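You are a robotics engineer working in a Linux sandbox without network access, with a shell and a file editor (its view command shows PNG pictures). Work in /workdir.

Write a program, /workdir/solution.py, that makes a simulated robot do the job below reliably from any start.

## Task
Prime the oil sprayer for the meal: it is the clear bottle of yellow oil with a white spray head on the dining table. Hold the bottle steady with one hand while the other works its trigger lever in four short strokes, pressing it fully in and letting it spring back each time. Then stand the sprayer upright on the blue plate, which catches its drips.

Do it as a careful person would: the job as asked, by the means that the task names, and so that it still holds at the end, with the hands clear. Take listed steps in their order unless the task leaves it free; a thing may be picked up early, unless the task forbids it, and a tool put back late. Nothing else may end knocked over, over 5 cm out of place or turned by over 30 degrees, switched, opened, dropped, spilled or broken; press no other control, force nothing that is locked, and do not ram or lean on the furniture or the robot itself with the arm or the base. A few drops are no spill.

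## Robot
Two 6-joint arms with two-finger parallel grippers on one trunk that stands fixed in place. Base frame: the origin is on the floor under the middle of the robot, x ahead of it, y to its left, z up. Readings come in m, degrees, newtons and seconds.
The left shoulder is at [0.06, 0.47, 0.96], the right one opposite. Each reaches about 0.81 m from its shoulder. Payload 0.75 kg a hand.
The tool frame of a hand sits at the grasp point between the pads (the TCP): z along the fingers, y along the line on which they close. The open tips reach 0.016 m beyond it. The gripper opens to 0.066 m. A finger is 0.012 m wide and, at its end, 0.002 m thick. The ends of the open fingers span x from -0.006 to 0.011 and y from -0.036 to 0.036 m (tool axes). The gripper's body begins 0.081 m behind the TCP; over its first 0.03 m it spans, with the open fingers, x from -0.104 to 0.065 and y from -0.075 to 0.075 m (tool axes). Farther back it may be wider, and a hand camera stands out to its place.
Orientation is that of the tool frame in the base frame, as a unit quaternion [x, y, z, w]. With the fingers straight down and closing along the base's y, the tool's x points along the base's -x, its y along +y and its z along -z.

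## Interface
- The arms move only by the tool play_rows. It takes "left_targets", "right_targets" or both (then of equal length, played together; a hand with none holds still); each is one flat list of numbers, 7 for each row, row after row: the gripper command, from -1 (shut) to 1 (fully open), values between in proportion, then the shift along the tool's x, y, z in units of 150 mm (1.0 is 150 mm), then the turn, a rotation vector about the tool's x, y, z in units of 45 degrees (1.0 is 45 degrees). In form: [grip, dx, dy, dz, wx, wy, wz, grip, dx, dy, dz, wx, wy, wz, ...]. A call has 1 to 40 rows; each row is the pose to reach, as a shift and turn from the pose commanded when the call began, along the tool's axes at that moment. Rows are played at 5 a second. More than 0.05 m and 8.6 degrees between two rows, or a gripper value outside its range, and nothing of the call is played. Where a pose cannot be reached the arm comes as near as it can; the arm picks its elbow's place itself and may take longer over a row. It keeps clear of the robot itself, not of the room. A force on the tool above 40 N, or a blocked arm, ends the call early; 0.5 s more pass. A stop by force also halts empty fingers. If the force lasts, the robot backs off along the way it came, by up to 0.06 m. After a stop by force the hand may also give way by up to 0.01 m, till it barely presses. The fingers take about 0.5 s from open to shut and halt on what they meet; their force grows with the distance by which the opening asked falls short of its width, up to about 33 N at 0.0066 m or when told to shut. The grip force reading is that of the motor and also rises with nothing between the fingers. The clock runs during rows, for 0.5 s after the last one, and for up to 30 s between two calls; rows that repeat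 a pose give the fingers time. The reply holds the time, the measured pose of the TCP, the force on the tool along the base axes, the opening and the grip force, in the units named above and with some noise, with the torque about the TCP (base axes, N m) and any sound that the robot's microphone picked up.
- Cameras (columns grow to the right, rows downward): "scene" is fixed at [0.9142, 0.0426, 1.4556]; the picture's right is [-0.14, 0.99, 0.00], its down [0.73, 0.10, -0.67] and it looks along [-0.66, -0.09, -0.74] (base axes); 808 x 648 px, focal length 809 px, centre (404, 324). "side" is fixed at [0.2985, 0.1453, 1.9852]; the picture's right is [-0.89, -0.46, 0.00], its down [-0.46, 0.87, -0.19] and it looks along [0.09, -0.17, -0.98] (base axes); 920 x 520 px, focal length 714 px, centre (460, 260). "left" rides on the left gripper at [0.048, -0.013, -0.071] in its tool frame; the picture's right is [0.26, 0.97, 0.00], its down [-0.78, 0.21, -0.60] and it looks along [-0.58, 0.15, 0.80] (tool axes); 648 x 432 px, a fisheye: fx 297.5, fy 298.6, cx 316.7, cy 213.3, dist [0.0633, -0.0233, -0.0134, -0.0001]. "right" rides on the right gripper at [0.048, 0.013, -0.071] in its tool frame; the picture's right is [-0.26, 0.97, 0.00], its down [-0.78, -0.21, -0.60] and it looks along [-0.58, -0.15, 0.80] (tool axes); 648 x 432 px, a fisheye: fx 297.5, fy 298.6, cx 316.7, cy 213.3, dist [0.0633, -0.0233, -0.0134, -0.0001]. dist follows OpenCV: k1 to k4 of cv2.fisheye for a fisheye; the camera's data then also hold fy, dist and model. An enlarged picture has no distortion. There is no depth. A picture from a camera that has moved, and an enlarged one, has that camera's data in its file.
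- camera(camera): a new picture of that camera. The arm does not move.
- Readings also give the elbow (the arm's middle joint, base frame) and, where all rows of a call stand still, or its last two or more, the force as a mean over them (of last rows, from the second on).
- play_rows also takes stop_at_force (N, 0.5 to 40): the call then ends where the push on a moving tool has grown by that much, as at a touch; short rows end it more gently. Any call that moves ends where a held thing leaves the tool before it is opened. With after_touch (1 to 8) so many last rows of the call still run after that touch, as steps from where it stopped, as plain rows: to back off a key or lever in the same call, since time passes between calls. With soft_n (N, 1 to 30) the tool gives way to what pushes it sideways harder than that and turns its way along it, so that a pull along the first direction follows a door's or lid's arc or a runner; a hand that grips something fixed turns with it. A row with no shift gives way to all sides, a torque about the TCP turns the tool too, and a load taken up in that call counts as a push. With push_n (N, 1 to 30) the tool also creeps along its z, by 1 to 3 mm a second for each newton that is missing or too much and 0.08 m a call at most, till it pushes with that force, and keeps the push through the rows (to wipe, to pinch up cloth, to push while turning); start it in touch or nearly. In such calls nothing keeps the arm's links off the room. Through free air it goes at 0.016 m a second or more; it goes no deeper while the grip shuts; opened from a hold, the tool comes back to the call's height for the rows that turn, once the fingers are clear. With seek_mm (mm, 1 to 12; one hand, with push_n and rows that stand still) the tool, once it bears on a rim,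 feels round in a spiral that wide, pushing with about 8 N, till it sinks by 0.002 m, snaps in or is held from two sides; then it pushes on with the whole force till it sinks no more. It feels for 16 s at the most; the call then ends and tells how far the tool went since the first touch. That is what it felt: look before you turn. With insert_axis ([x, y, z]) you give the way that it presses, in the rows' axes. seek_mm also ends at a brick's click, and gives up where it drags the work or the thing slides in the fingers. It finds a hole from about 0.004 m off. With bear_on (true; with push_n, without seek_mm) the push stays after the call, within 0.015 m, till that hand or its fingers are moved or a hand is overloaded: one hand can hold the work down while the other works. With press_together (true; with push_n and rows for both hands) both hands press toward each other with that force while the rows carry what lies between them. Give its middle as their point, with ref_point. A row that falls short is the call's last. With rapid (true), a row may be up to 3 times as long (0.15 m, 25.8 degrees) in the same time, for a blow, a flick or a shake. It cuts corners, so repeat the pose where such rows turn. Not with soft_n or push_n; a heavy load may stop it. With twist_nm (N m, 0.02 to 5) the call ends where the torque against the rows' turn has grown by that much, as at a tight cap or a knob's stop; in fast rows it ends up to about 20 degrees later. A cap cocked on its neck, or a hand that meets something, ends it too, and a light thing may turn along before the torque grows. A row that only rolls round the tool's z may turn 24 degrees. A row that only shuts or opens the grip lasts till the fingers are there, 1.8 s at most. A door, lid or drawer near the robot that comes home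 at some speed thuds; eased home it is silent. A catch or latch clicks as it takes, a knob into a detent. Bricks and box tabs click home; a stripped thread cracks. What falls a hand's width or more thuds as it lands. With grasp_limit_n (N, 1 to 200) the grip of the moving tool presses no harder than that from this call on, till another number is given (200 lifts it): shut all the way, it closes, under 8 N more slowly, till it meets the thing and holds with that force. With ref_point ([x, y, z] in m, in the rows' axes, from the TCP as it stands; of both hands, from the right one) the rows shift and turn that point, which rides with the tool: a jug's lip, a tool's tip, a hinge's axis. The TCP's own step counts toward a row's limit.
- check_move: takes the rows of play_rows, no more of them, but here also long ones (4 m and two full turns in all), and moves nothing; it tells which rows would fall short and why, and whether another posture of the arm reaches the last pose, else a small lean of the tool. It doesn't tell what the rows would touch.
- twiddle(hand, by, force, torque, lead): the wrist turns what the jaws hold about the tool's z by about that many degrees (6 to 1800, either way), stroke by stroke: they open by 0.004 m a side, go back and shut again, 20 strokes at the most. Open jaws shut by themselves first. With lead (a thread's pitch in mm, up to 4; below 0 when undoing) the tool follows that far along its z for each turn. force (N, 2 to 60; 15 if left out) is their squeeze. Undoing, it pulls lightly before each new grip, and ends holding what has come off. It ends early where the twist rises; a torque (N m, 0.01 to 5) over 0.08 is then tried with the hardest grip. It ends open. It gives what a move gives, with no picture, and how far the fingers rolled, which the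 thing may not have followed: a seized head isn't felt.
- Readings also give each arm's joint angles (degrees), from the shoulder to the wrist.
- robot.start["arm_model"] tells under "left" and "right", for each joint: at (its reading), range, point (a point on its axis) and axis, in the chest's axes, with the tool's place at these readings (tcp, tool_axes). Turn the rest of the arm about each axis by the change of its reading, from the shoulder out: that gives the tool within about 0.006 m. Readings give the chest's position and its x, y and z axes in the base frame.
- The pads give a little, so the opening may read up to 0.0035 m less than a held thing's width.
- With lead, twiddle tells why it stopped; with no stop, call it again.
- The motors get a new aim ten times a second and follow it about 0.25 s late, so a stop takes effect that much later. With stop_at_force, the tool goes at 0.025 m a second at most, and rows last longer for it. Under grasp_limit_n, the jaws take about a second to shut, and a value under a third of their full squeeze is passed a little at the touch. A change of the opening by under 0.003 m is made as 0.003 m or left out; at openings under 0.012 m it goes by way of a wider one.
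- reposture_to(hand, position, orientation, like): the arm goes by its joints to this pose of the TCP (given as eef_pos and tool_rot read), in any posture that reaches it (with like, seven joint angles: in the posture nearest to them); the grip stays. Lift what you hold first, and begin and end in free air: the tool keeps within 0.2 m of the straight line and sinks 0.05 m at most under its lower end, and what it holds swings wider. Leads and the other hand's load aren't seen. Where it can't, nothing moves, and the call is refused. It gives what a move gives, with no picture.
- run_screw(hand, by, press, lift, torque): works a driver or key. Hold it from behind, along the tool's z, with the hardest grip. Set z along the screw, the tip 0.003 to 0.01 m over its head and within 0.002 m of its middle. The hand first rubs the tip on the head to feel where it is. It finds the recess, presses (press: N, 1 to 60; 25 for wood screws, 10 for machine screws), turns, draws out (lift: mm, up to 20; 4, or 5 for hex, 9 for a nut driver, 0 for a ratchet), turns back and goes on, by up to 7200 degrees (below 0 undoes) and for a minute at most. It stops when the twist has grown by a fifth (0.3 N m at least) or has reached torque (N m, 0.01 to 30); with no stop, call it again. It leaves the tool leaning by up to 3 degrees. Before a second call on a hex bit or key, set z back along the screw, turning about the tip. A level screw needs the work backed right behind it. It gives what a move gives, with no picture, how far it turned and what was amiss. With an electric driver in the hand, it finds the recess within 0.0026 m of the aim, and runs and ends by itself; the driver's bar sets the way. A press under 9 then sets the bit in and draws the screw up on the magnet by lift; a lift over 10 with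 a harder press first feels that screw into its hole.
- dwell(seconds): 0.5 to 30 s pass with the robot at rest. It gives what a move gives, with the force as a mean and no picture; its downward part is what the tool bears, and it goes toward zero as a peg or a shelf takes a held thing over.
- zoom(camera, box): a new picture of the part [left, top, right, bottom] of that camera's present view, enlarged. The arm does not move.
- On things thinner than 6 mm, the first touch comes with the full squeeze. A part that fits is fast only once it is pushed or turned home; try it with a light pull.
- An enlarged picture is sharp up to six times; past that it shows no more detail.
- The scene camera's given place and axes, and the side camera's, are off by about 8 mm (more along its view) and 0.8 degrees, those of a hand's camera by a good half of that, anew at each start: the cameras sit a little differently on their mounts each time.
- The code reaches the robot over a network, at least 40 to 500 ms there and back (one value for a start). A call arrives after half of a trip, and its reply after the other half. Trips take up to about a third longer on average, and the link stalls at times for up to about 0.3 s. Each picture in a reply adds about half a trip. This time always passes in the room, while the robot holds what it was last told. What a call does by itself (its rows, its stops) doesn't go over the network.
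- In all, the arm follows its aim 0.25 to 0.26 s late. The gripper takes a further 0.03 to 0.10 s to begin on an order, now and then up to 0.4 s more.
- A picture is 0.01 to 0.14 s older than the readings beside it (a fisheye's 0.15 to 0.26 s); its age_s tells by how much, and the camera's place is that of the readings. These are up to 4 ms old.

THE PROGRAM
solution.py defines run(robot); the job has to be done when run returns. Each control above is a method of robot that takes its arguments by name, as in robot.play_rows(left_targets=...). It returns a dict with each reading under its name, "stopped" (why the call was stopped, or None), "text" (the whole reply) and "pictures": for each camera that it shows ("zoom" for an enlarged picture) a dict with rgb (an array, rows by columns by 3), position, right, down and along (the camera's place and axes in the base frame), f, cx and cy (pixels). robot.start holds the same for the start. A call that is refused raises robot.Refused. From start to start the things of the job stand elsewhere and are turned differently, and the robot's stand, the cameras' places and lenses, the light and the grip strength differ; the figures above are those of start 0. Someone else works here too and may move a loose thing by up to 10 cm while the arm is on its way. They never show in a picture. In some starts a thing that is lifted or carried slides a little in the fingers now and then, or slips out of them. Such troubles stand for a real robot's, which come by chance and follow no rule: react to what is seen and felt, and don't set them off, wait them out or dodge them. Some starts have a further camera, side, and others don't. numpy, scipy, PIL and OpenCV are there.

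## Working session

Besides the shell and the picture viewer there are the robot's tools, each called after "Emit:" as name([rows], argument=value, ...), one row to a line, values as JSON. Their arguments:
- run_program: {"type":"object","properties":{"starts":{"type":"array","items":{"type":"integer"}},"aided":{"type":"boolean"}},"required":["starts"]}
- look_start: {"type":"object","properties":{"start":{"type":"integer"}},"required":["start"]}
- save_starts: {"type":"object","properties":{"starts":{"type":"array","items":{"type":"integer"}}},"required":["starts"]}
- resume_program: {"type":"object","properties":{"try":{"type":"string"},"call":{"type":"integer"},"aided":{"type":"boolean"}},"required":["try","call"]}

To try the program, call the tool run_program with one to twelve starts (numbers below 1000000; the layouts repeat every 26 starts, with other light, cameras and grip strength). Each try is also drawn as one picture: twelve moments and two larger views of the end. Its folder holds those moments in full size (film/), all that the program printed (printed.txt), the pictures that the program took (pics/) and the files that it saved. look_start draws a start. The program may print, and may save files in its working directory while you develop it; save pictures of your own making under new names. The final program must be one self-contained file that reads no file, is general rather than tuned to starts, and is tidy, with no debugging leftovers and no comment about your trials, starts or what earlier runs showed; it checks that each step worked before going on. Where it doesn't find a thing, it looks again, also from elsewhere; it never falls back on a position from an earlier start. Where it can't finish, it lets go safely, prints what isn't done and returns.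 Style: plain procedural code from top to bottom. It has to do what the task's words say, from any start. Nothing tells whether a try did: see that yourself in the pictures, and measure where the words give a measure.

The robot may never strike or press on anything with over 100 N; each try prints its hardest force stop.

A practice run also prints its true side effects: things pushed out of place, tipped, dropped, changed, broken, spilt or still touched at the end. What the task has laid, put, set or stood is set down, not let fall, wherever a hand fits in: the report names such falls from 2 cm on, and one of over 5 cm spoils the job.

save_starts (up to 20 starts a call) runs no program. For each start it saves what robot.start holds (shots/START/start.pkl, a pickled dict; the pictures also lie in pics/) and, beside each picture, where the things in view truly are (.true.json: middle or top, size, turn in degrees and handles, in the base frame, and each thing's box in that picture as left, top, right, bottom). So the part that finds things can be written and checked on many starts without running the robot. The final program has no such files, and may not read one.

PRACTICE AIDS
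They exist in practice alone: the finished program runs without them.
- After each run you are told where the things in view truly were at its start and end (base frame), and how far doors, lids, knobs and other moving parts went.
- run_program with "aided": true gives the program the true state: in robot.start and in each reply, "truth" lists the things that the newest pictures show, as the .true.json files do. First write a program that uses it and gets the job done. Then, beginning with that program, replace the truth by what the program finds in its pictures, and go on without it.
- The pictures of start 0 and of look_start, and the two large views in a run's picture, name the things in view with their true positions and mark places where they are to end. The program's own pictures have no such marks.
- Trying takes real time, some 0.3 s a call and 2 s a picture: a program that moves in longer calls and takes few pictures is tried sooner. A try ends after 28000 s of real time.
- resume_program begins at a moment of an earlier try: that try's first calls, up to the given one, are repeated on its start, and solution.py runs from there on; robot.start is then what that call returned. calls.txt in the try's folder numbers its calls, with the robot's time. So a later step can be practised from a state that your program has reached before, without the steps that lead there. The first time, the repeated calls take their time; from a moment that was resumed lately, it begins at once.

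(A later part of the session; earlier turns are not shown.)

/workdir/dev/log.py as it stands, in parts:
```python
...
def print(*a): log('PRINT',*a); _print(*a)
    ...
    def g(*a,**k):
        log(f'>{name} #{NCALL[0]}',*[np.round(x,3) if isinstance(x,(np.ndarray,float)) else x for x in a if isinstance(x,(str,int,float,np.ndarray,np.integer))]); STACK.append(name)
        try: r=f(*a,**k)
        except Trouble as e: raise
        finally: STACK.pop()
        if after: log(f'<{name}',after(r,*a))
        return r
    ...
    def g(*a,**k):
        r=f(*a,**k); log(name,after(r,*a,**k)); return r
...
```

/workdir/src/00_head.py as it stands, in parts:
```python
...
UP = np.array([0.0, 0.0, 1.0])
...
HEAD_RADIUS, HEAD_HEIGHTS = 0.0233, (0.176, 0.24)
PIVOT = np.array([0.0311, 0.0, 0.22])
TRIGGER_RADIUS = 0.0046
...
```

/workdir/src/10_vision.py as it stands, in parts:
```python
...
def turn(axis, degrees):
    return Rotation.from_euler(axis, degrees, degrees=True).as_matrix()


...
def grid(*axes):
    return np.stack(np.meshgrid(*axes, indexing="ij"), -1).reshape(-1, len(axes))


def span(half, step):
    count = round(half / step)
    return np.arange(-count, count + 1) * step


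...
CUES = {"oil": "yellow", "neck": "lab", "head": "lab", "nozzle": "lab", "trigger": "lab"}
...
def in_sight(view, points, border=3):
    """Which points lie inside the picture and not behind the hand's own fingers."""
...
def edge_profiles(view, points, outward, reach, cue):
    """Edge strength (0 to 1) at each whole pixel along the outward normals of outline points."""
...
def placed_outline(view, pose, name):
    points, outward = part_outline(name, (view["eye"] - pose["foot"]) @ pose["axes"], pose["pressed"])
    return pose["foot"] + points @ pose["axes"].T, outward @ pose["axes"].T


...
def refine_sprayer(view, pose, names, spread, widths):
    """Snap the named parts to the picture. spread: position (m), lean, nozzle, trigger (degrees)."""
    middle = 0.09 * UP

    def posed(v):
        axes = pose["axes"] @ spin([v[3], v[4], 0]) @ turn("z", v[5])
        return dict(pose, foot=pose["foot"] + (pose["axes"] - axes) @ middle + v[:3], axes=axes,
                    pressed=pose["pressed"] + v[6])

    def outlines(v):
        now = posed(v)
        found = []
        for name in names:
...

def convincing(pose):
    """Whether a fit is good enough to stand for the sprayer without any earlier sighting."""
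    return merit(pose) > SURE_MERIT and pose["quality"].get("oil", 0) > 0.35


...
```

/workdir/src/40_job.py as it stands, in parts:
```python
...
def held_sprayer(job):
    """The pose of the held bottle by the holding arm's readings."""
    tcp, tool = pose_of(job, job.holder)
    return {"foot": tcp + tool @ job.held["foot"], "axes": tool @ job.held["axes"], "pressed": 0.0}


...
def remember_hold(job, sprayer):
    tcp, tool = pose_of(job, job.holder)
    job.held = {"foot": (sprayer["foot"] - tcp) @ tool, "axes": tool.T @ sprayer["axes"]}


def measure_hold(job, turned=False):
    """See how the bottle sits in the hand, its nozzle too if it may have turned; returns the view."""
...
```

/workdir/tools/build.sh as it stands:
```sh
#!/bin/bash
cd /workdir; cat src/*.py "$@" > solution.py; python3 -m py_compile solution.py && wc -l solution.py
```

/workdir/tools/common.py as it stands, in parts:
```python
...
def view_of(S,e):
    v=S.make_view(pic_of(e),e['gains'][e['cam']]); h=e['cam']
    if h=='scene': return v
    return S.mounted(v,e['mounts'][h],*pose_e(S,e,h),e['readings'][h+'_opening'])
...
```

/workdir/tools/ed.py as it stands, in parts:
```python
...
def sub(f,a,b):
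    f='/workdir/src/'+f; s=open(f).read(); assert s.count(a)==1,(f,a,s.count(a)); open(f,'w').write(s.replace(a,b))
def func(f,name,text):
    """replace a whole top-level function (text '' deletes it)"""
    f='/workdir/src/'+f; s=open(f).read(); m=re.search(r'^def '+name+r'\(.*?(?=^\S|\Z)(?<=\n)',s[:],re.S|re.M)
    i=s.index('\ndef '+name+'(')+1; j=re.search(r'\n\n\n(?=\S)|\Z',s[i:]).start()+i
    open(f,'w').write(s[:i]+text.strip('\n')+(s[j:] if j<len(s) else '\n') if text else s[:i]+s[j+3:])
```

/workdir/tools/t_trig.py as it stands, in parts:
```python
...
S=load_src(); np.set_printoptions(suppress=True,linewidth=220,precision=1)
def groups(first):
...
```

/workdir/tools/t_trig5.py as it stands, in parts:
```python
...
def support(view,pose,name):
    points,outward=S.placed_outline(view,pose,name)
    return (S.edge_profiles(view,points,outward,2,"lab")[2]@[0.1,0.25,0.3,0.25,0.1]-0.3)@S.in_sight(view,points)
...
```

```bash
cd /workdir; cat src/40_job.py
```

```text
# ---------------------------------------------------------------- surveying the table

def look(job, camera):
    view = make_view(call(job, "camera", camera=camera)["pictures"][camera], job.gains[camera])
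    if camera not in SIDE:
        return view
    return mounted(view, job.mounts[camera], *pose_of(job, camera), job.readings[camera + "_opening"])


def park(job, hand, lookout):
    joints = lookout * MIRROR[hand]
    if np.linalg.norm(pose_error(job, hand, forward(hand, joints))) > 0.05:
        travel(job, hand, joints)


def slide_to_level(view, foot, level):
    """Where a bottle's foot is, given its height: one picture tells little of its distance."""
    ray = foot - view["eye"]
    return foot + ray * (level - foot[2]) / ray[2]


def survey(job):
    """Find the sprayer, its nozzle, the plate and the obstacles, looking from more places if need be.

    A hand's camera is centimetres off from afar, so all views are shifted to agree on the sprayer's place,
    with the scene camera if it sees it. Returns None if the sprayer or the plate is not in sight.
    """
    free = [hand for hand in ("right", "left") if hand != job.holder]
    level = held_foot(job)[2] if job.holder else TABLE
    sightings = []
    for lookout in LOOKOUTS:
        for hand in free:
            park(job, hand, lookout)
        for camera in ("scene", *free):
            view = look(job, camera)
            fit = search_sprayer(view, level, 2 + 5 * (camera in SIDE) + 3 * bool(job.holder))
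            if fit and not (job.holder and np.linalg.norm(fit["foot"] - held_foot(job)) > 0.12):
                sightings.append(SimpleNamespace(view=view, fit=fit, fixed=camera == "scene",
                                                 foot=slide_to_level(view, fit["foot"], level)))
        if not sightings:
            continue
        clearest = max(sightings, key=lambda seen: merit(seen.fit))
        agreeing = [seen for seen in sightings if np.linalg.norm(seen.foot - clearest.foot) < 0.11]
        agreeing.sort(key=lambda seen: (seen.fixed, merit(seen.fit)), reverse=True)
        views = [dict(seen.view, eye=seen.view["eye"] + agreeing[0].foot - seen.foot) for seen in agreeing]
        plate = next((middle for middle in map(search_plate, views) if middle is not None), None)
        scores = sum(nozzle_scores(seen.view, seen.fit) for seen in agreeing)
        nozzle = NOZZLE_ANGLES[scores.argmax()]
        lead = scores.max() - scores[np.abs(wrap(NOZZLE_ANGLES - nozzle)) > 30].max()
        sure = agreeing[0].fixed and (lead > 2 or job.strokes == STROKES)
        if plate is not None and (sure or job.holder or lookout is LOOKOUTS[-1]):
            foot = on_table(agreeing[0].foot)
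            return SimpleNamespace(foot=foot, nozzle=nozzle, plate=plate, fixed=agreeing[0].fixed,
                                   home=job.scene.home if job.scene else foot, room=search_room(views, foot, plate),
                                   obstacles=np.concatenate([search_obstacles(view, foot, plate) for view in views]))
    return None


# ---------------------------------------------------------------- holding the bottle

def on_table(point):
    return np.append(point[:2], TABLE)


def direction_of(job, hand):
    return azimuth(pose_of(job, hand)[1][:, 2])


def held_sprayer(job):
    """The pose of the held bottle by the holding arm's readings."""
    tcp, tool = pose_of(job, job.holder)
    return {"foot": tcp + tool @ job.held["foot"], "axes": tool @ job.held["axes"], "pressed": 0.0}


def held_foot(job):
    """Where the held bottle's foot is in the survey's frame."""
    return held_sprayer(job)["foot"] - job.shift


def held_skew(job):
    """The angle from the holding hand's direction to the nozzle."""
    return wrap(azimuth(held_sprayer(job)["axes"][:, 0]) - direction_of(job, job.holder))


def round_glass(job):
    """Whether the holding fingers are as far apart as the glass is wide."""
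    return abs(job.readings[job.holder + "_opening"] - HELD_OPENING) < 0.005


def remember_hold(job, sprayer):
    tcp, tool = pose_of(job, job.holder)
    job.held = {"foot": (sprayer["foot"] - tcp) @ tool, "axes": tool.T @ sprayer["axes"]}


def measure_hold(job, turned=False):
    """See how the bottle sits in the hand, its nozzle too if it may have turned; returns the view."""
    view, expected = look(job, job.holder), held_sprayer(job)
    sprayer = fit_sprayer(view, expected, (0.01, 0.01, 0.03), 14)
    if merit(sprayer) < FAIR_MERIT or not round_glass(job):
        slid = dict(expected, foot=expected["foot"] - 0.025 * expected["axes"][:, 2])
        fits = [fit_sprayer(view, slid, (0.02, 0.02, 0.025), 25, lower) for lower in ("oil", "neck")]
        tcp = pose_of(job, job.holder)[0]
        fits = [fit for fit in fits if np.linalg.norm(np.cross(fit["foot"] - tcp, fit["axes"][:, 2])) < 0.015]
        sprayer = max([sprayer, *fits], key=lambda fit: merit(fit) + 0.15 * (fit is sprayer))
    if merit(sprayer) < WEAK_MERIT or job.readings[job.holder + "_opening"] < HEAD_RADIUS:
        raise Trouble("the bottle is not seen between the fingers")
    scores = nozzle_scores(view, sprayer) if turned else np.zeros(1)
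    if scores.max() > CLEAR_NOZZLE:
        sprayer["axes"] = sprayer["axes"] @ turn("z", NOZZLE_ANGLES[scores.argmax()] - azimuth(sprayer["axes"][:, 0]))
        sprayer = refine_sprayer(view, sprayer, ["oil", "head", "nozzle", "trigger"], (0.003, 1, 5, 0.01), [4, 3, 2])
    remember_hold(job, sprayer)
    return view


def grip_is_firm(job):
    """Whether the bottle still sits where the fingers closed on it."""
    axis = job.held["axes"][:, 2]
    return (round_glass(job) and np.linalg.norm(job.held["foot"] + GRASP_HEIGHT * axis) < 0.012
            and axis @ aim(0, GRASP_PITCH)[2] > np.cos(np.radians(12)))


def has_moved(job):
    """Whether the scene camera now sees the sprayer somewhere else than it did in the survey."""
    view = look(job, "scene")
    fit = job.scene.fixed and search_sprayer(view, TABLE, 2)
    return bool(fit) and np.linalg.norm(slide_to_level(view, fit["foot"], TABLE) - job.scene.foot) > 0.025


def grasp(job, hand, direction):
    """Close a hand round the glass, steering by its own camera. The open fingers clear it by 3 mm."""
    sprayer = upright(job.scene.foot, job.scene.nozzle)
    descend(job, hand, backed_off(hold_pose(sprayer["foot"], direction), 0.02))
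    if has_moved(job):
        raise Trouble("the sprayer has been moved")
    standoff = LOOK_DISTANCE
    for _ in range(10):
        sprayer = fit_sprayer(look(job, hand), sprayer, 0.008 + 2.6 * standoff ** 2, 4 + 20 * standoff)
        if merit(sprayer) < (FAIR_MERIT if standoff == LOOK_DISTANCE else WEAK_MERIT):
            raise Trouble("the sprayer is not where it was")
        if standoff == LOOK_DISTANCE:
            sprayer["foot"][2] = max(sprayer["foot"][2], TABLE - 0.01)
        lean = spin(np.cross(UP, sprayer["axes"][:, 2]))
        place, attitude = hold_pose(np.zeros(3), direction, standoff)
        offset = pose_error(job, hand, (sprayer["foot"] + lean @ place, attitude))[0] @ attitude
        if standoff > 0.05 or (np.abs(offset) < [0.005, 0.0015 if standoff else 0.004, 0.005]).all():
            if not standoff:
                break
            standoff = next(nearer for nearer in (0.08, 0.033, 0.0) if nearer < standoff)
        place, attitude = hold_pose(np.zeros(3), direction, standoff)
        goal = sprayer["foot"] + lean @ place, lean @ attitude
        drive(job, hand, goal, 0.04 + standoff / 2)
        move(job, hand, goal, 0.04, 0.004)
    else:
        raise Trouble("the fingers do not get round the bottle")
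    set_grip(job, hand, -1)
    job.holder = hand
    job.shift = sprayer["foot"] - job.scene.foot
    job.plumb = sprayer["axes"][:, 2], direction
    remember_hold(job, sprayer)
    measure_hold(job, turned=True)
    if not grip_is_firm(job):
        raise Trouble("the bottle sits badly between the fingers")


def carry_pose(job, foot, direction):
    """The tool pose that has the held bottle upright, with its foot at a place of the survey's frame.

    What stood upright at the grasp leans a little by the arm's readings; part of that error turns with the hand.
    """
    attitude, (plumb, grasped) = aim(direction, GRASP_PITCH), job.plumb
    plumb = unit(plumb + turn("z", direction - grasped) @ plumb)
    attitude = spin(np.cross(attitude @ job.held["axes"][:, 2], plumb)) @ attitude
    return foot + job.shift - attitude @ job.held["foot"], attitude


def can_stand(job, shift=0):
    """Whether there is level ground under the held bottle, or so far beside it, and not the rim of the plate."""
    return not 0.035 < np.linalg.norm(on_table(held_foot(job) + shift) - job.scene.plate) < PLATE_RADIUS + 0.04


def draw_in(job):
    """Slide a bottle that stands too far out to be lifted a little way toward the shoulder."""
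    hand = job.holder
    for _ in range(4):
        inward = -0.015 * heading(joints_of(job, hand)[0])
        if not (overburdened(job, hand) and can_stand(job, inward) and grip_is_firm(job)):
            return
        tcp, tool = pose_of(job, hand)
        drive(job, hand, (tcp + inward + 0.002 * UP, tool), 0.03)
        measure_hold(job)


def carry(job, foot, direction):
    """Lift the bottle and take it over a spot in short legs, checking the hold after each."""
    hand = job.holder
    start, facing = on_table(held_foot(job)), direction_of(job, hand)
    legs = int(np.ceil(max(np.linalg.norm(foot - start) / LEG, abs(direction - facing) / 30, 1)))
    for part in np.linspace(0, 1, legs + 1):
        for _ in range(3):
            waypoint = start + part * (foot - start) + HOVER * UP
            move(job, hand, carry_pose(job, waypoint, facing + part * (direction - facing)), 0.06, 0.005)
            measure_hold(job)
            if not grip_is_firm(job) and can_stand(job):
                raise Trouble("the bottle has slid in the fingers")
            if held_foot(job)[2] > TABLE + HOVER - 0.01:
                break
        else:
            raise Trouble("the bottle does not stay up")


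def bring(job, choose, tolerance):
    """Carry the bottle to the place that choose names, until a look shows it there and the plate where it was."""
    for _ in range(4):
        cost, foot, direction = choose()
        if not np.isfinite(cost):
            raise Trouble("the holding hand does not reach the place where the bottle has to go")
        carry(job, foot, direction)
        seen = survey(job)
        plate = search_plate(look(job, "scene")) if job.scene.fixed else None
        plate = job.scene.plate if plate is None else plate
        reached = plate + seen.foot - seen.plate if seen else on_table(held_foot(job))
        error = np.linalg.norm(reached - foot) + np.linalg.norm(plate - job.scene.plate)
        job.shift = job.shift + on_table(held_foot(job)) - reached
        job.scene.plate = plate
        if error < tolerance:
            return


def bring_over_plate(job):
    bring(job, lambda: choose_placing(job.scene, job.holder, direction_of(job, job.holder)), 0.015)


def straighten(job):
    """Turn the hand so that a bottle that has tipped between the pads hangs upright again."""
    hand = job.holder
    for _ in range(3):
        measure_hold(job)
        foot = held_foot(job)
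        goal = carry_pose(job, np.append(foot[:2], max(foot[2], TABLE + 0.02)), direction_of(job, hand))
        if np.linalg.norm(pose_error(job, hand, goal)[1]) < np.radians(4):
            return
        move(job, hand, goal, 0.04, 0.005)


def set_down(job):
    """Lower the bottle in short steps until something bears it, take the pressure off again and open the hand."""
    hand = job.holder
    goal, tool = pose_of(job, hand)
    for _ in range(18):
        before, goal = pose_of(job, hand)[0][2], goal - 0.01 * UP
        drive(job, hand, (goal, tool), 0.02)
        height = pose_of(job, hand)[0][2]
        if (before - height < 0.003 and height - goal[2] > 0.017) or job.readings[hand + "_opening"] < HEAD_RADIUS:
            break
    else:
        raise Trouble("the bottle finds nothing to stand on")
    job.holder = None
    travel(job, hand, joints_of(job, hand))
    set_grip(job, hand, 1)


def withdraw(job, hand):
    """Draw an empty hand back along its fingers, raise it clear of the table and open it.

    A hand that has worked the trigger first steps aside from it.
    """
    tcp, tool = pose_of(job, hand)
    if job.holder:
        tcp = tcp + 0.015 * held_sprayer(job)["axes"][:, 0]
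        drive(job, hand, (tcp, tool), 0.05)
    back = tcp - 0.09 * heading(direction_of(job, hand)), tool
    drive(job, hand, back, 0.05)
    travel(job, hand, raised(hand, back))
    job.low[hand] = False
    if job.grip[hand] < 1:
        set_grip(job, hand, 1)


def let_go(job):
    """Stand the bottle on level ground, if it is held, and take both hands away from the table."""
    holder = job.holder
    for hand in SIDE:
        if job.low[hand] and hand != holder:
            withdraw(job, hand)
    if not holder:
        return
    if not can_stand(job):
        with suppress(Trouble):
            bring_over_plate(job)
    if job.readings[holder + "_opening"] > HEAD_RADIUS:
        with suppress(Trouble):
            straighten(job)
        set_down(job)
    else:
        job.holder = None
        set_grip(job, holder, 1)
    withdraw(job, holder)


# ---------------------------------------------------------------- working the trigger

def trigger_angle(job):
    """How far the trigger is pressed, in degrees, as the holding hand's camera sees it."""
    view = measure_hold(job)
    sprayer = refine_sprayer(view, held_sprayer(job), ["oil", "neck"], (0.003, 2, 1, 0.01), [6, 4, 3, 2])
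    scores = {}
    for twist, angle in grid(span(6, 2), np.arange(-3, 24.0)):
        trial = dict(sprayer, axes=sprayer["axes"] @ turn("z", twist), pressed=angle)
        scores[twist, angle] = -0.02 * twist ** 2
        for name in ("nozzle", "trigger"):
            points, outward = placed_outline(view, trial, name)
            edges = edge_profiles(view, points, outward, 2, "lab")[2]
            scores[twist, angle] += (edges @ [0.1, 0.25, 0.3, 0.25, 0.1] - 0.3) @ in_sight(view, points)
    twist, angle = max(scores, key=scores.get)
    sprayer = dict(sprayer, axes=sprayer["axes"] @ turn("z", twist), pressed=angle)
    sprayer = refine_sprayer(view, sprayer, list(CUES), (0.001, 0.5, 2, 2), [2, 2, 2])
    remember_hold(job, sprayer)
    return sprayer["pressed"]


def sight_trigger(job, hand, skew):
    """Bring the free hand to where its camera shows the held sprayer well; returns the sprayer as seen from there.

    If the trigger turns out to be too far for that arm, the holding hand brings it nearer.
    """
    sprayer = upright(held_foot(job), azimuth(held_sprayer(job)["axes"][:, 0]))
    descend(job, hand, backed_off(viewing_pose(hand, sprayer, skew, 0), -0.01))
    for near in range(6):
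        view = look(job, hand)
        fits = [fit_sprayer(view, sprayer, 0.03 if near else 0.06, 9, lower) for lower in ("oil", "neck")]
        seen = max((refine_sprayer(view, fit, list(CUES), (0.004, 3, 1, 0.01), [4, 3, 2, 2]) for fit in fits), key=merit)
        if merit(seen) < SURE_MERIT:
            break
        surprise = trigger_tip(seen) - trigger_tip(sprayer)
        sprayer["foot"] += surprise
        excess = stretch_of(hand, press_pose(sprayer, skew)) - LONGEST_STRETCH
        if excess > 0.003:
            nearer = -(excess + 0.005) * heading(inverse(hand, *press_pose(sprayer, skew))[0])
            carry(job, on_table(held_foot(job)) + nearer, direction_of(job, job.holder))
            sprayer["foot"] += nearer
        elif near and np.linalg.norm(surprise) < 0.012:
            return seen
        move(job, hand, viewing_pose(hand, sprayer, skew), 0.08, 0.004)
    raise Trouble("the free hand does not find the trigger")


def approach_trigger(job, hand, skew):
    """Close the free hand and line it up with the trigger; returns the pose to press from.

    The bottle hangs upright, so a lean that it seems to have is an error in the hand's readings,
    and the way to the trigger is turned back by as much.
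    """
    sprayer = sight_trigger(job, hand, skew)
    way = trigger_tip(sprayer) - pose_of(job, hand)[0]
    sprayer["foot"] += spin(np.cross(sprayer["axes"][:, 2], UP)) @ way - way
    set_grip(job, hand, -1)
    move(job, hand, press_pose(sprayer, skew, 0.055), 0.08, 0.004)
    return press_pose(sprayer, skew)


def stroke(job, hand, side):
    """Press the trigger ever harder until it is seen at its stop or goes no farther, and let it spring back.

    The pressing hand swings about its wrist while both arms brace against the force. Shoulders and elbows leave
    part of it to their friction, which keeps the force that the robot reckons from its motors under its limit.
    """
    holder, (tcp, tool) = job.holder, pose_of(job, hand)
    outward, axis = side * pose_of(job, holder)[1][:, 1], held_sprayer(job)["axes"][:, 2]
    joints = {name: joints_of(job, name) for name in SIDE}
    brace = {hand: BRACING * push_lead(hand, joints[hand], -outward),
             holder: BRACING * push_lead(holder, joints[holder], outward, trigger_tip(job.held))}
    now = rest = {name: joints[name] + job.lead[name] for name in SIDE}
    angle, gentler = 0, job.push
    try:
        while True:
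            swung = spin(side * (READY_GAP - 0.002 + 0.0006 * job.push) / HAND * axis) @ tool
            aims = {name: rest[name] + job.push * brace[name] for name in SIDE}
            aims[hand] += inverse(hand, tcp + HAND * (swung - tool)[:, 2], swung) - joints[hand]
            stopped = play(job, {name: np.linspace(now[name], aims[name], 5) for name in SIDE})
            now = {name: joints_of(job, name) + job.lead[name] for name in SIDE} if stopped else aims
            before, angle = angle, trigger_angle(job)
            if min(before, angle) > TRIGGER_IN and angle - before < 0.6:
                job.fully_in, job.push = min(max(angle, before) - 0.6, job.fully_in), gentler
            last_try = stopped or job.push >= HARDEST_PUSH or not grip_is_firm(job)
            if max(angle, before) > (TRIGGER_IN if last_try else job.fully_in):
                job.strokes += 1
                return
            if stopped:
                return
            if last_try or (angle < TRIGGER_OUT / 2 and job.push > 12):
                raise Trouble("the trigger does not go fully in")
            gentler = job.push
            job.push = min(job.push + np.clip(0.03 * job.push * (20 - angle), 2, 4.5), HARDEST_PUSH)
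    finally:
        play(job, {name: np.linspace(now[name], rest[name], 5) for name in SIDE})


def prime(job):
    """Work the trigger until the sprayer has had all its strokes."""
    hand, skew = OTHER[job.holder], held_skew(job)
    place, attitude = approach_trigger(job, hand, skew)
    place -= trigger_tip(held_sprayer(job))
    job.fully_in, job.push = TRIGGER_STOP, LIGHTEST_PUSH
    for _ in range(STROKES + 3):
        if trigger_angle(job) > TRIGGER_OUT:
            raise Trouble("the trigger has not sprung back")
        if job.strokes == STROKES:
            withdraw(job, hand)
            return
        if not grip_is_firm(job):
            raise Trouble("the bottle has slid in the fingers")
        move(job, hand, (place + trigger_tip(held_sprayer(job)), attitude), 0.08, 0.003)
        travel(job, hand, joints_of(job, hand))
        stroke(job, hand, np.sign(skew))
    raise Trouble("the strokes keep being stopped")


# ---------------------------------------------------------------- the job

def begin(robot):
    job = SimpleNamespace(robot=robot, readings=robot.start, scene=None, holder=None,
                          strokes=0, tried=[], fruitless=0,
                          grip=dict.fromkeys(SIDE, 1), low=dict.fromkeys(SIDE, False),
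                          lead=dict.fromkeys(SIDE, np.zeros(6)), trim=dict.fromkeys(SIDE, np.zeros(6)))
    pictures = robot.start["pictures"]
    job.gains = {camera: colour_gains(pictures[camera]["rgb"]) for camera in ("scene", *SIDE)}
    job.mounts = {hand: calibrate_mount(make_view(pictures[hand], job.gains[hand]), *pose_of(job, hand),
                                        robot.start[hand + "_opening"]) for hand in SIDE}
    return job


def handle_sprayer(job):
    """Take the sprayer and finish the job with it, or else bring it where it stands handier for the next grasp."""
    plan = plan_grasp(job.scene, job.strokes == STROKES, job.tried)
    job.tried.append((plan.hand, plan.grasp, job.scene.foot))
    job.fruitless += 1
    grasp(job, plan.hand, plan.grasp)
    job.fruitless = 0
    draw_in(job)
    if not plan.final:
        bring(job, lambda: (0, plan.foot, plan.direction), 0.02)
        return
    if job.strokes < STROKES:
        skew = held_skew(job)
        if abs(abs(skew) - 90) > GREATEST_SKEW:
            raise Trouble("the trigger does not point to the side of the holding hand")
        bring(job, lambda: choose_station(job.scene, plan.hand, skew), 0.025)
        prime(job)
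    bring_over_plate(job)


def run(robot):
    job = begin(robot)
    for attempt in range(ATTEMPTS + 1):
        placed = False
        try:
            let_go(job)
            scene = survey(job) or survey(job)
            placed = scene is not None and np.linalg.norm(scene.foot - scene.plate) < 0.04
            if placed and job.strokes == STROKES:
                print("The sprayer is primed and stands on the blue plate.")
                return
            if not scene or attempt >= ATTEMPTS - 1 or job.fruitless == FRUITLESS_GRASPS:
                break
            job.scene = scene
            handle_sprayer(job)
        except (Trouble, robot.Refused) as trouble:
            print(f"Starting again: {trouble}")
    if job.strokes < STROKES:
        print(f"Not done: {STROKES - job.strokes} of the {STROKES} strokes are missing.")
    if not placed:
        print("Not done: the sprayer is not seen standing on the blue plate.")
```

```bash
cd /workdir; cat tools/t_trig.py; cat tools/ed.py; cat tools/sk.py; cat dev/log.py; ls tools runs | head -150
```

```text
# benchmark of the trigger reading on logged holder pictures
import sys; sys.path.insert(0,'/workdir/tools')
from common import *
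from multiprocessing import Pool
from types import SimpleNamespace
S=load_src(); np.set_printoptions(suppress=True,linewidth=220,precision=1)
def groups(first):
    G=[]
    for r in sorted(glob.glob('/workdir/runs/0*/data.pkl')):
        n=r.split('/')[-2]
        if int(n[:3])<first: continue
        D=run_data(r[:-9]); g=[]
        for i,e in enumerate(D+[{'tag':'','cam':1,'holder':2}]):
            if not isinstance(e,dict): break
            if e['tag'] in('prime','prime/stroke') and e['cam']==e['holder'] and 'oil sprayer trigger' in e['truth']: g.append((i,e))
            elif g: G.append((n,g)); g=[]
    return G
def run_group(a):
    n,g=a; job=SimpleNamespace(held=g[0][1]['held'],holder=g[0][1]['holder'],mounts=g[0][1]['mounts'],gains=g[0][1]['gains']); out=[]
    for i,e in g:
        job.readings=e['readings']; v=view_of(S,e); S.look=lambda job,c:v
        try: a=S.trigger_angle(job)
        except S.Trouble: a=np.nan
        out.append((i,e['truth']['oil sprayer trigger']['now'],a,dict(job.held)))
    return n,out
if __name__=='__main__':
    with Pool(2) as p: R=p.map(run_group,groups(int(sys.argv[1]) if len(sys.argv)>1 else 20))
    pickle.dump(R,open('/tmp/trig.pkl','wb'))
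    for n,o in R: print(f'{n}:{o[0][0]}',' '.join(f'{t:.0f}({a-t:+.1f})' for i,t,a,h in o).replace('-0(','0('))
    A=np.array([(t,a) for n,o in R for i,t,a,h in o])
    for name,m in(('rest',A[:,0]<1),('mid',(A[:,0]>1)&(A[:,0]<16)),('full',A[:,0]>=16)):
        d=A[m,1]-A[m,0]; print(name,m.sum(),'mean %.2f sd %.2f'%(np.nanmean(d),np.nanstd(d)),np.round(np.nanpercentile(d,[0,5,50,95,100]),2))
import re
def sub(f,a,b):
    f='/workdir/src/'+f; s=open(f).read(); assert s.count(a)==1,(f,a,s.count(a)); open(f,'w').write(s.replace(a,b))
def func(f,name,text):
    """replace a whole top-level function (text '' deletes it)"""
    f='/workdir/src/'+f; s=open(f).read(); m=re.search(r'^def '+name+r'\(.*?(?=^\S|\Z)(?<=\n)',s[:],re.S|re.M)
    i=s.index('\ndef '+name+'(')+1; j=re.search(r'\n\n\n(?=\S)|\Z',s[i:]).start()+i
    open(f,'w').write(s[:i]+text.strip('\n')+(s[j:] if j<len(s) else '\n') if text else s[:i]+s[j+3:])
# one line per run: true peak of each stroke (push), stops, troubles
import sys,re
for r in sys.argv[1:]:
    out=[]; peak=None; tilt=0
    for l in open(f'{r}/log.txt'):
        l=l.strip()
        m=re.match(r'trigger_angle (\S+) .*\] (?:nozzle \S+ )?\[true .* tilt (\S+) trig (\S+)\] \[(\d+)\] push (\S+)',l) or re.match(r'trigger_angle (\S+) .*()()\[(\d+)\] push (\S+)',l)
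        if l.startswith('>stroke'): peak=[0,0,0]; out.append(peak)
        if m:
            t=float(m[3]) if m[3] not in('','None') else float(m[1])
            if peak is not None and t>=peak[0]: peak[:]=t,float(m[1]),float(m[5])
            if m[2] not in ('','None'): tilt=max(tilt,float(m[2]))
        if l.startswith('>prime'): out.append('|'); peak=None
        if l.startswith('STOPPED'): out.append('SLIP' if 'left the tool' in l else 'STOP')
        if l.startswith('PRINT Start'): out.append('<'+' '.join(l.split()[3:])[:34]+'>')
    print(r.split('/')[-1],f'tilt{tilt:.0f}',' '.join(o if isinstance(o,str) else f'{o[0]:.1f}@{o[2]:.0f}' for o in out))


# ======== dev logging
import pickle, time as _time, traceback
np.set_printoptions(suppress=True,linewidth=200)
LOG=open('log.txt','w'); DATA=[]; TRUTH={}; STACK=[]
_print=print
def log(*a): LOG.write('  '*len(STACK)+' '.join(map(str,a))+'\n'); LOG.flush()
def print(*a): log('PRINT',*a); _print(*a)
def tr():
    o=TRUTH.get('oil sprayer')
    if not o: return ''
    a=np.radians(o['yaw']); return f"[true ({o['centre'][0]+0.004*np.cos(a):.3f},{o['centre'][1]+0.004*np.sin(a):.3f},{o['foot_top_z'][0]:.3f}) nz {wrap(o['yaw']+180):.0f} tilt {o.get('tilt')} trig {TRUTH.get('oil sprayer trigger',{}).get('now')}]"
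_call=call; NCALL=[0]
def call(job,name,**k):
    r=_call(job,name,**k); NCALL[0]+=1
    TRUTH.update({t['name']:t for t in r.get('truth',[])})
    if r.get('stopped'): log('STOPPED',name,r['stopped'],'|',r.get('text','')[:300])
    if name=='camera':
        pic=dict(r['pictures'][k['camera']]); cv2.imwrite(f'd{len(DATA):03d}.png',pic.pop('rgb')[:,:,::-1],[cv2.IMWRITE_PNG_COMPRESSION,1]); log(f'pic {len(DATA)}',k['camera']) if 0 else None
        DATA.append(dict(n=NCALL[0],tag='/'.join(STACK),cam=k['camera'],pic=pic,readings={a:b for a,b in job.readings.items() if a not in('pictures','arm_model')},truth=dict(TRUTH),held=getattr(job,'held',None),holder=getattr(job,'holder',None),gains=job.gains,mounts=job.mounts))
    else:
        t=r.get('text','')
        for l in t.split('\n'):
            if 'out of reach' in l: log('REACH',l)
        if 'sound' in t.lower() or 'microphone' in t.lower(): log('SOUND',[l for l in t.split('\n') if 'sound' in l.lower() or 'microphone' in l.lower()])
    return r
def _wrap(name,after=None):
    f=globals()[name]
    def g(*a,**k):
        log(f'>{name} #{NCALL[0]}',*[np.round(x,3) if isinstance(x,(np.ndarray,float)) else x for x in a if isinstance(x,(str,int,float,np.ndarray,np.integer))]); STACK.append(name)
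        try: r=f(*a,**k)
        except Trouble as e: raise
        finally: STACK.pop()
        if after: log(f'<{name}',after(r,*a))
        return r
    globals()[name]=g
def _after(name,after):
    f=globals()[name]
    def g(*a,**k):
        r=f(*a,**k); log(name,after(r,*a,**k)); return r
    globals()[name]=g
def ps(p): return f'[{len(DATA)-1}] None' if p is None else f"[{len(DATA)-1}] foot {np.round(p['foot'],4)} lean {np.round(np.degrees(p['axes'][:2,2]),1)} nz {azimuth(p['axes'][:,0]):.1f} q {([round(float(v),2) for v in p.get('quality',{}).values()])}"
def hs(job,h): return f"{h[0]} {np.round(job.readings[h+'_eef_pos'],3)} F{np.round(job.readings[h+'_force']).astype(int)} o{job.readings[h+'_opening']}"
def inh(job): 
    a=job.held['axes']; return f"grip point in tool {np.round((job.held['foot']+GRASP_HEIGHT*a[:,2])*1e3,1)} axis {np.round(np.degrees(a[:,2]),1)} nozzle {np.degrees(np.arctan2(a[1,0],a[2,0])):.1f}"
_after('drive',lambda r,job,h,g,*a,**k:f"{hs(job,h)} err {np.round(-pose_error(job,h,g)[0]*1e3,1)} {np.round(-np.degrees(pose_error(job,h,g)[1]),1)} t{job.readings['t']} {tr()}")
_after('travel',lambda r,job,h,g,*a:f"{hs(job,h)} err {np.round(-pose_error(job,h,forward(h,g))[0]*1e3,1)} q{job.readings[h+'_joint angles']} t{job.readings['t']}")
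_after('set_grip',lambda r,job,h,g:f"{hs(job,h)} {tr()}")
_after('search_sprayer',lambda r,*a:ps(r))
_fit=fit_sprayer
def fit_sprayer(*a):
    r=_fit(*a); DATA[-1].setdefault('fits',[]).append(dict(start=a[1],args=a[2:],result=r))
    if 'survey' not in STACK and 'prime' not in STACK or 'approach_trigger' in STACK or merit(r)<2.1 and 'survey' not in STACK: log('fit',ps(r))
    return r
_after('search_plate',lambda r,*a:f"{None if r is None else np.round(r,3)} 0.99 true {TRUTH.get('side plate',{}).get('centre')}")
_after('plan_grasp',lambda r,*a:str(r).replace('np.float64','').replace('np.int64',''))
_after('trigger_angle',lambda r,job:f"{r} {inh(job)} {tr()} [{len(DATA)-1}] push {job.push:.1f} F {[np.round(np.linalg.norm(job.readings[h+'_force'])) .item() for h in SIDE]} o{job.readings[job.holder+'_opening']} ")
_mh=measure_hold
def measure_hold(job,**k):
    r=_mh(job,**k)
    if 'prime' not in STACK: log('hold',inh(job),f"z{held_foot(job)[2]:.3f}",tr())
    return r
_dr=drive; JOINTS=[]
def drive(job,h,g,*a,**k):
    q0=joints_of(job,h); trim=job.trim[h].copy(); r=_dr(job,h,g,*a,**k)
    JOINTS.append(dict(hand=h,q0=q0,goal=inverse(h,*g),q=joints_of(job,h),trim=trim,holder=job.holder==h,tag='/'.join(STACK)))
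    return r

_wrap('survey',lambda s,job:'None' if not s else f"foot {np.round(s.foot,3)} nz {s.nozzle} plate {np.round(s.plate,3)} obst {len(s.obstacles)} {tr()}")
_wrap('grasp',lambda r,job,*a:f"{inh(job)} shift {np.round(job.shift,3)} {tr()}")
_wrap('approach_trigger',lambda r,*a:np.round(r[0],4))
for n in ('carry','prime','set_down','straighten','withdraw','stroke'): _wrap(n)
_run=run
def run(robot):
    TRUTH.update({t['name']:t for t in robot.start.get('truth',[])}); t0=_time.process_time()
    try: _run(robot)
    except Exception as e: log(traceback.format_exc()); _print('EXC',repr(e)[:200])
    log('END calls',NCALL[0],'cpu',round(_time.process_time()-t0,1),tr())
    pickle.dump(DATA,open('data.pkl','wb')); pickle.dump(JOINTS,open('joints.pkl','wb'))
_wrap('draw_in')
_ss=spare_shoulder
def spare_shoulder(job,h,g):
    r=_ss(job,h,g)
    if overburdened(job,h): log('burden',round(burden(h,pose_of(job,h)),3),'eased',np.round((r[0]-g[0])*1e3,1),'shoulder',joints_of(job,h)[1].round(1),'->',inverse(h,*r)[1].round(1))
    return r
_after('has_moved',lambda r,job:r)
_after('sight_trigger',lambda r,*a:ps(r))
runs:
003_start15
004_start0
005_start0
006_start0
007_start0
008_start0
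008_start1
008_start10
008_start11
008_start2
008_start3
008_start4
008_start5
008_start6
008_start7
008_start8
008_start9
009_start10
009_start12
009_start13
009_start14
009_start15
009_start16
009_start17
009_start18
009_start19
009_start20
009_start21
009_start22
010_start0
011_start0
012_start0
013_start0
014_start0
015_start0
015_start2
015_start3
015_start4
016_start4
017_start0
017_start13
017_start18
017_start3
017_start6
017_start8
018_start0
018_start3
018_start8
019_start0
020_start0
020_start3
020_start8
021_start0
021_start10
021_start12
021_start24
021_start25
021_start4
021_start6
021_start8
022_start25
023_start25
024_start25
025_start0
025_start10
025_start12
025_start13
025_start24
025_start25
026_start10
026_start12
026_start13
026_start24
027_start1
027_start12
027_start13
027_start2
027_start24
027_start3
028_start1
028_start12
028_start16
028_start19
028_start20
028_start23
029_start23
030_start23
031_start11
031_start15
031_start2
031_start21
031_start22
031_start5
032_start11
032_start14
032_start15
032_start17
032_start7
032_start9
033_start17
034_start11
034_start15
034_start17
034_start7
035_start0
035_start1
035_start10
035_start12
035_start13
035_start2
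035_start3
035_start4
035_start5
035_start6
035_start8
035_start9
036_start0
036_start1
036_start13
036_start14
036_start16
036_start18
036_start19
036_start20
036_start21
036_start22
036_start8
036_start9

tools:
build.sh
common.py
cv.py
ed.py
hv.py
lg.sh
mk_set.py
mont.py
pv.py
refit.py
show.py
sk.py
st.py
t_bring.py
t_collar.py
t_drag.py
t_edge0.py
t_edge1.py
t_far.py
```

```bash
cd /workdir; cat tools/t_trig5.py
```

```text
import sys; sys.path.insert(0,'/workdir/tools')
from t_trig import *
R=pickle.load(open('/workdir/exp/trigset.pkl','rb')); Q4=pickle.load(open('/tmp/trig4.pkl','rb'))
R=[r for k,(r,q) in enumerate(zip(R,Q4)) if k%4==0 or max(abs(x[0]-q[2]) for x in q[3])>2.7]
def support(view,pose,name):
    points,outward=S.placed_outline(view,pose,name)
    return (S.edge_profiles(view,points,outward,2,"lab")[2]@[0.1,0.25,0.3,0.25,0.1]-0.3)@S.in_sight(view,points)
def one(a):
    n,i,e,sp=a; v=view_of(S,e); out=[]
    for lean in(0,-1.5,1.5,-3,3):
        ax=sp['axes']@S.turn('y',lean); p=dict(sp,axes=ax,foot=sp['foot']+(sp['axes']-ax)@[0,0,.09]); best=(-99,)
        for tw in S.span(6,2):
            t=dict(p,axes=ax@S.turn('z',tw)); s0=support(v,t,'nozzle')-.02*tw**2
            for an in np.arange(-3,24.): best=max(best,(s0+support(v,dict(t,pressed=an),'trigger'),tw,an))
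        q=S.refine_sprayer(v,dict(p,axes=ax@S.turn('z',best[1]),pressed=best[2]),list(S.CUES),(0.001,0.5,2,2),[2,2,2])
        out.append((q['pressed'],S.merit(q),best[0],q['quality'].get('trigger',0),support(v,p,'neck')+support(v,p,'head'),abs(lean)))
    return n,i,e['truth']['oil sprayer trigger']['now'],out
with Pool(2) as p: Q=p.map(one,R)
pickle.dump(Q,open('/tmp/trig5.pkl','wb'))
```

```bash
cd /workdir; cp -r src bak/src_run036; cat > /tmp/e.py <<'EOF'
import sys; sys.path.insert(0,'/workdir/tools')
from ed import *
sub('10_vision.py','''def convincing(pose):''','''def support(view, pose, name):
    """How closely the picture's edges follow the outline of a part."""
    points, outward = placed_outline(view, pose, name)
    edges = edge_profiles(view, points, outward, 2, "lab")[2]
    return (edges @ [0.1, 0.25, 0.3, 0.25, 0.1] - 0.3) @ in_sight(view, points)


def fit_trigger(view, pose):
    """A closely seen sprayer's pose, now also with how far its trigger is pressed."""
    pose = refine_sprayer(view, pose, ["oil", "neck"], (0.003, 2, 1, 0.01), [6, 4, 3, 2])
    trials = []
    for lean, twist in grid(span(3, 1.5), span(6, 2)):
        axes = pose["axes"] @ turn("YZ", [lean, twist])
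        turned = dict(pose, axes=axes, foot=pose["foot"] + (pose["axes"] - axes) @ MIDDLE)
        body = (support(view, turned, "neck") + support(view, turned, "head")) / 4
        trials.append((body + support(view, turned, "nozzle") - 0.02 * twist ** 2, turned))
    trials = [(score, dict(turned, pressed=angle)) for score, turned in trials for angle in range(-3, 24)]
    pose = max(trials, key=lambda trial: trial[0] + support(view, trial[1], "trigger"))[1]
    return refine_sprayer(view, pose, list(CUES), (0.001, 0.5, 2, 2), [2, 2, 2])


def convincing(pose):''')
sub('10_vision.py','''    middle = 0.09 * UP

    def posed''','''    def posed''')
sub('10_vision.py','(pose["axes"] - axes) @ middle + v[:3]','(pose["axes"] - axes) @ MIDDLE + v[:3]')
sub('00_head.py','PIVOT = np','MIDDLE = np.array([0.0, 0.0, 0.09])\nPIVOT = np')
func('40_job.py','trigger_angle','''
def trigger_angle(job):
    """How far the trigger is pressed, in degrees, as the holding hand's camera sees it."""
    view = measure_hold(job)
    sprayer = fit_trigger(view, held_sprayer(job))
    remember_hold(job, sprayer)
    return sprayer["pressed"]
''')
EOF
python3 /tmp/e.py; tools/build.sh; export OMP_NUM_THREADS=1 OPENBLAS_NUM_THREADS=1
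cat > /tmp/t.py <<'EOF'
import sys,time; sys.path.insert(0,'/workdir/tools')
from t_trig import *
G=groups(36)[0]; n,g=G
job=SimpleNamespace(held=g[0][1]['held'],holder=g[0][1]['holder'],mounts=g[0][1]['mounts'],gains=g[0][1]['gains'])
for i,e in g[:4]:
    job.readings=e['readings']; t0=time.time(); v=view_of(S,e); S.look=lambda job,c:v
    t1=time.time(); S.measure_hold(job); t2=time.time(); p=S.fit_trigger(v,S.held_sprayer(job)); t3=time.time()
    print(t1-t0,t2-t1,t3-t2,p['pressed'],e['truth']['oil sprayer trigger']['now'])
EOF
python3 /tmp/t.py
```

```text
1375 solution.py
0.1315593719482422 0.6010119915008545 0.5941376686096191 -1.737056358324436 -0.0
0.020198822021484375 0.5492987632751465 0.6250030994415283 7.038558713452155 9.1
0.0198519229888916 0.5316760540008545 0.626699686050415 9.806598200804988 10.5
0.02028203010559082 0.5604488849639893 0.6120889186859131 14.1958312176106 13.7
```

```bash
cd /workdir; export OMP_NUM_THREADS=1 OPENBLAS_NUM_THREADS=1; timeout 570 python3 tools/t_trig.py 34 > /tmp/trig.txt; tail -3 /tmp/trig.txt; python3 - <<'EOF'
import pickle
R=pickle.load(open('/tmp/trig.pkl','rb'))
for n,o in R:
    b=[f'{i}:{t:.1f}({a-t:+.1f})' for i,t,a,h in o if not abs(a-t)<(2.0 if t>14 else 4)]
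    if b: print(n,b)
EOF
```

```text
rest 146 mean 0.32 sd 1.52 [-3.8 -2.6  0.6  2.1  2.8]
mid 71 mean -0.16 sd 0.69 [-1.9 -1.4 -0.   0.8  1.5]
full 171 mean 0.03 sd 0.41 [-1.8 -0.9  0.1  0.5  1.1]
```

```bash
cd /workdir; cat tools/t_plan.py; python3 tools/sk.py runs/036_*
```

```text
import sys,time; sys.path.insert(0,'/workdir/tools')
from common import *
from multiprocessing import Pool
S=load_src(); SC=pickle.load(open('/workdir/exp/scenes.pkl','rb'))
def one(i):
    s,T=load_start(i); f,nz=true_foot(T); pl=SC[i]['plate']
    sc=S.SimpleNamespace(nozzle=nz,home=SC[i]['foot'],**SC[i]); line=f'{i:2d} {sc.foot[:2].round(2)} P{pl[:2].round(2)} n{len(S.spare_spots(sc))}'; t0=time.time()
    B=lambda h,f,d:S.burden(h,S.hold_pose(f,d))
    for step in range(4):
        p=S.plan_grasp(sc,False,[])
        line+=f" | {p.hand[0]} {p.grasp}>{p.direction:.0f} {'PLATE' if np.allclose(p.foot,pl) else p.foot[:2].round(2)} c{p.cost:.1f} B{B(p.hand,sc.foot,p.grasp):.2f}>{B(p.hand,p.foot,p.direction):.2f}"
        if p.final:
            c,_,d=S.choose_placing(sc,p.hand,p.direction); line+=f" put {d} B{B(p.hand,pl,d):.2f}"; break
        sc.foot=p.foot; sc.nozzle+=p.direction-p.grasp
    return line+f' {(time.time()-t0)/(step+1):.0f}s'
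with Pool(2) as p: print('\n'.join(p.map(one,range(26))))
036_start0 tilt4 | 20.0@21 20.0@21 20.0@21 2.6@21 STOP 20.0@21
036_start1 tilt5 SLIP <a move of the right hand was stopp> | 20.0@22 20.0@22 20.0@24 20.0@22
036_start13 tilt7 | 20.0@19 20.0@19 20.0@19 20.0@19
036_start14 tilt6 | 20.0@14 20.0@12 20.0@12 20.0@14
036_start16 tilt16 <the bottle sits badly between the > | 20.0@8 <the bottle has slid in the fingers> SLIP <a move of the right hand was stopp> | 20.0@8 20.0@8 20.0@8
036_start18 tilt10 SLIP <a move of the right hand was stopp> | 20.0@8 20.0@10 20.0@10 20.0@10
036_start19 tilt3 | 20.0@12 20.0@14 20.0@12 20.0@12
036_start20 tilt6 <the bottle has slid in the fingers> <the bottle has slid in the fingers> <the bottle has slid in the fingers> <the bottle has slid in the fingers> | 20.0@18 20.0@16 20.0@16 20.0@16 STOP <a move of the left hand was stoppe> STOP
036_start21 tilt5 | 20.0@10 19.7@8 20.0@8 19.3@8
036_start22 tilt6 | 20.0@18 20.0@16 20.0@16 20.0@16
036_start8 tilt7 <the bottle has slid in the fingers> <the bottle has slid in the fingers> | 20.0@19 20.0@17 20.0@17 20.0@17
036_start9 tilt6 | <the trigger has not sprung back> | 20.0@20 20.0@18 20.0@18 20.0@18 <the trigger has not sprung back>
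```

Emit:
run_program(starts=[28], aided=false)

```text
start 28: the program ran to its end; ended at 198 s after 106 calls; force stops 0; side effects: none; picture: runs/037_start28/film.png
truly, at the start (base frame, m): oil sprayer middle [0.59, -0.208, 0.87], turned 71.0 degrees; oil sprayer trigger middle [0.578, -0.243, 0.943], turned to -0.0 degrees (shut 0.0, open 20.0); side plate middle [0.509, 0.045, 0.761], turned -89.0 degrees; mug middle [0.624, -0.367, 0.798], turned -110.0 degrees
truly, at the end (base frame, m): oil sprayer middle [0.525, 0.042, 0.875], turned 155.0 degrees; oil sprayer trigger middle [0.559, 0.026, 0.948], turned to -0.0 degrees (shut 0.0, open 20.0); side plate middle [0.509, 0.045, 0.761], turned -89.0 degrees
truly, parts that move: oil sprayer trigger turns from 0 (shut) to 20 (open) degrees: -0 at the start, -0 to 20 on the way, -0 at the end
The sprayer is primed and stands on the blue plate.
```

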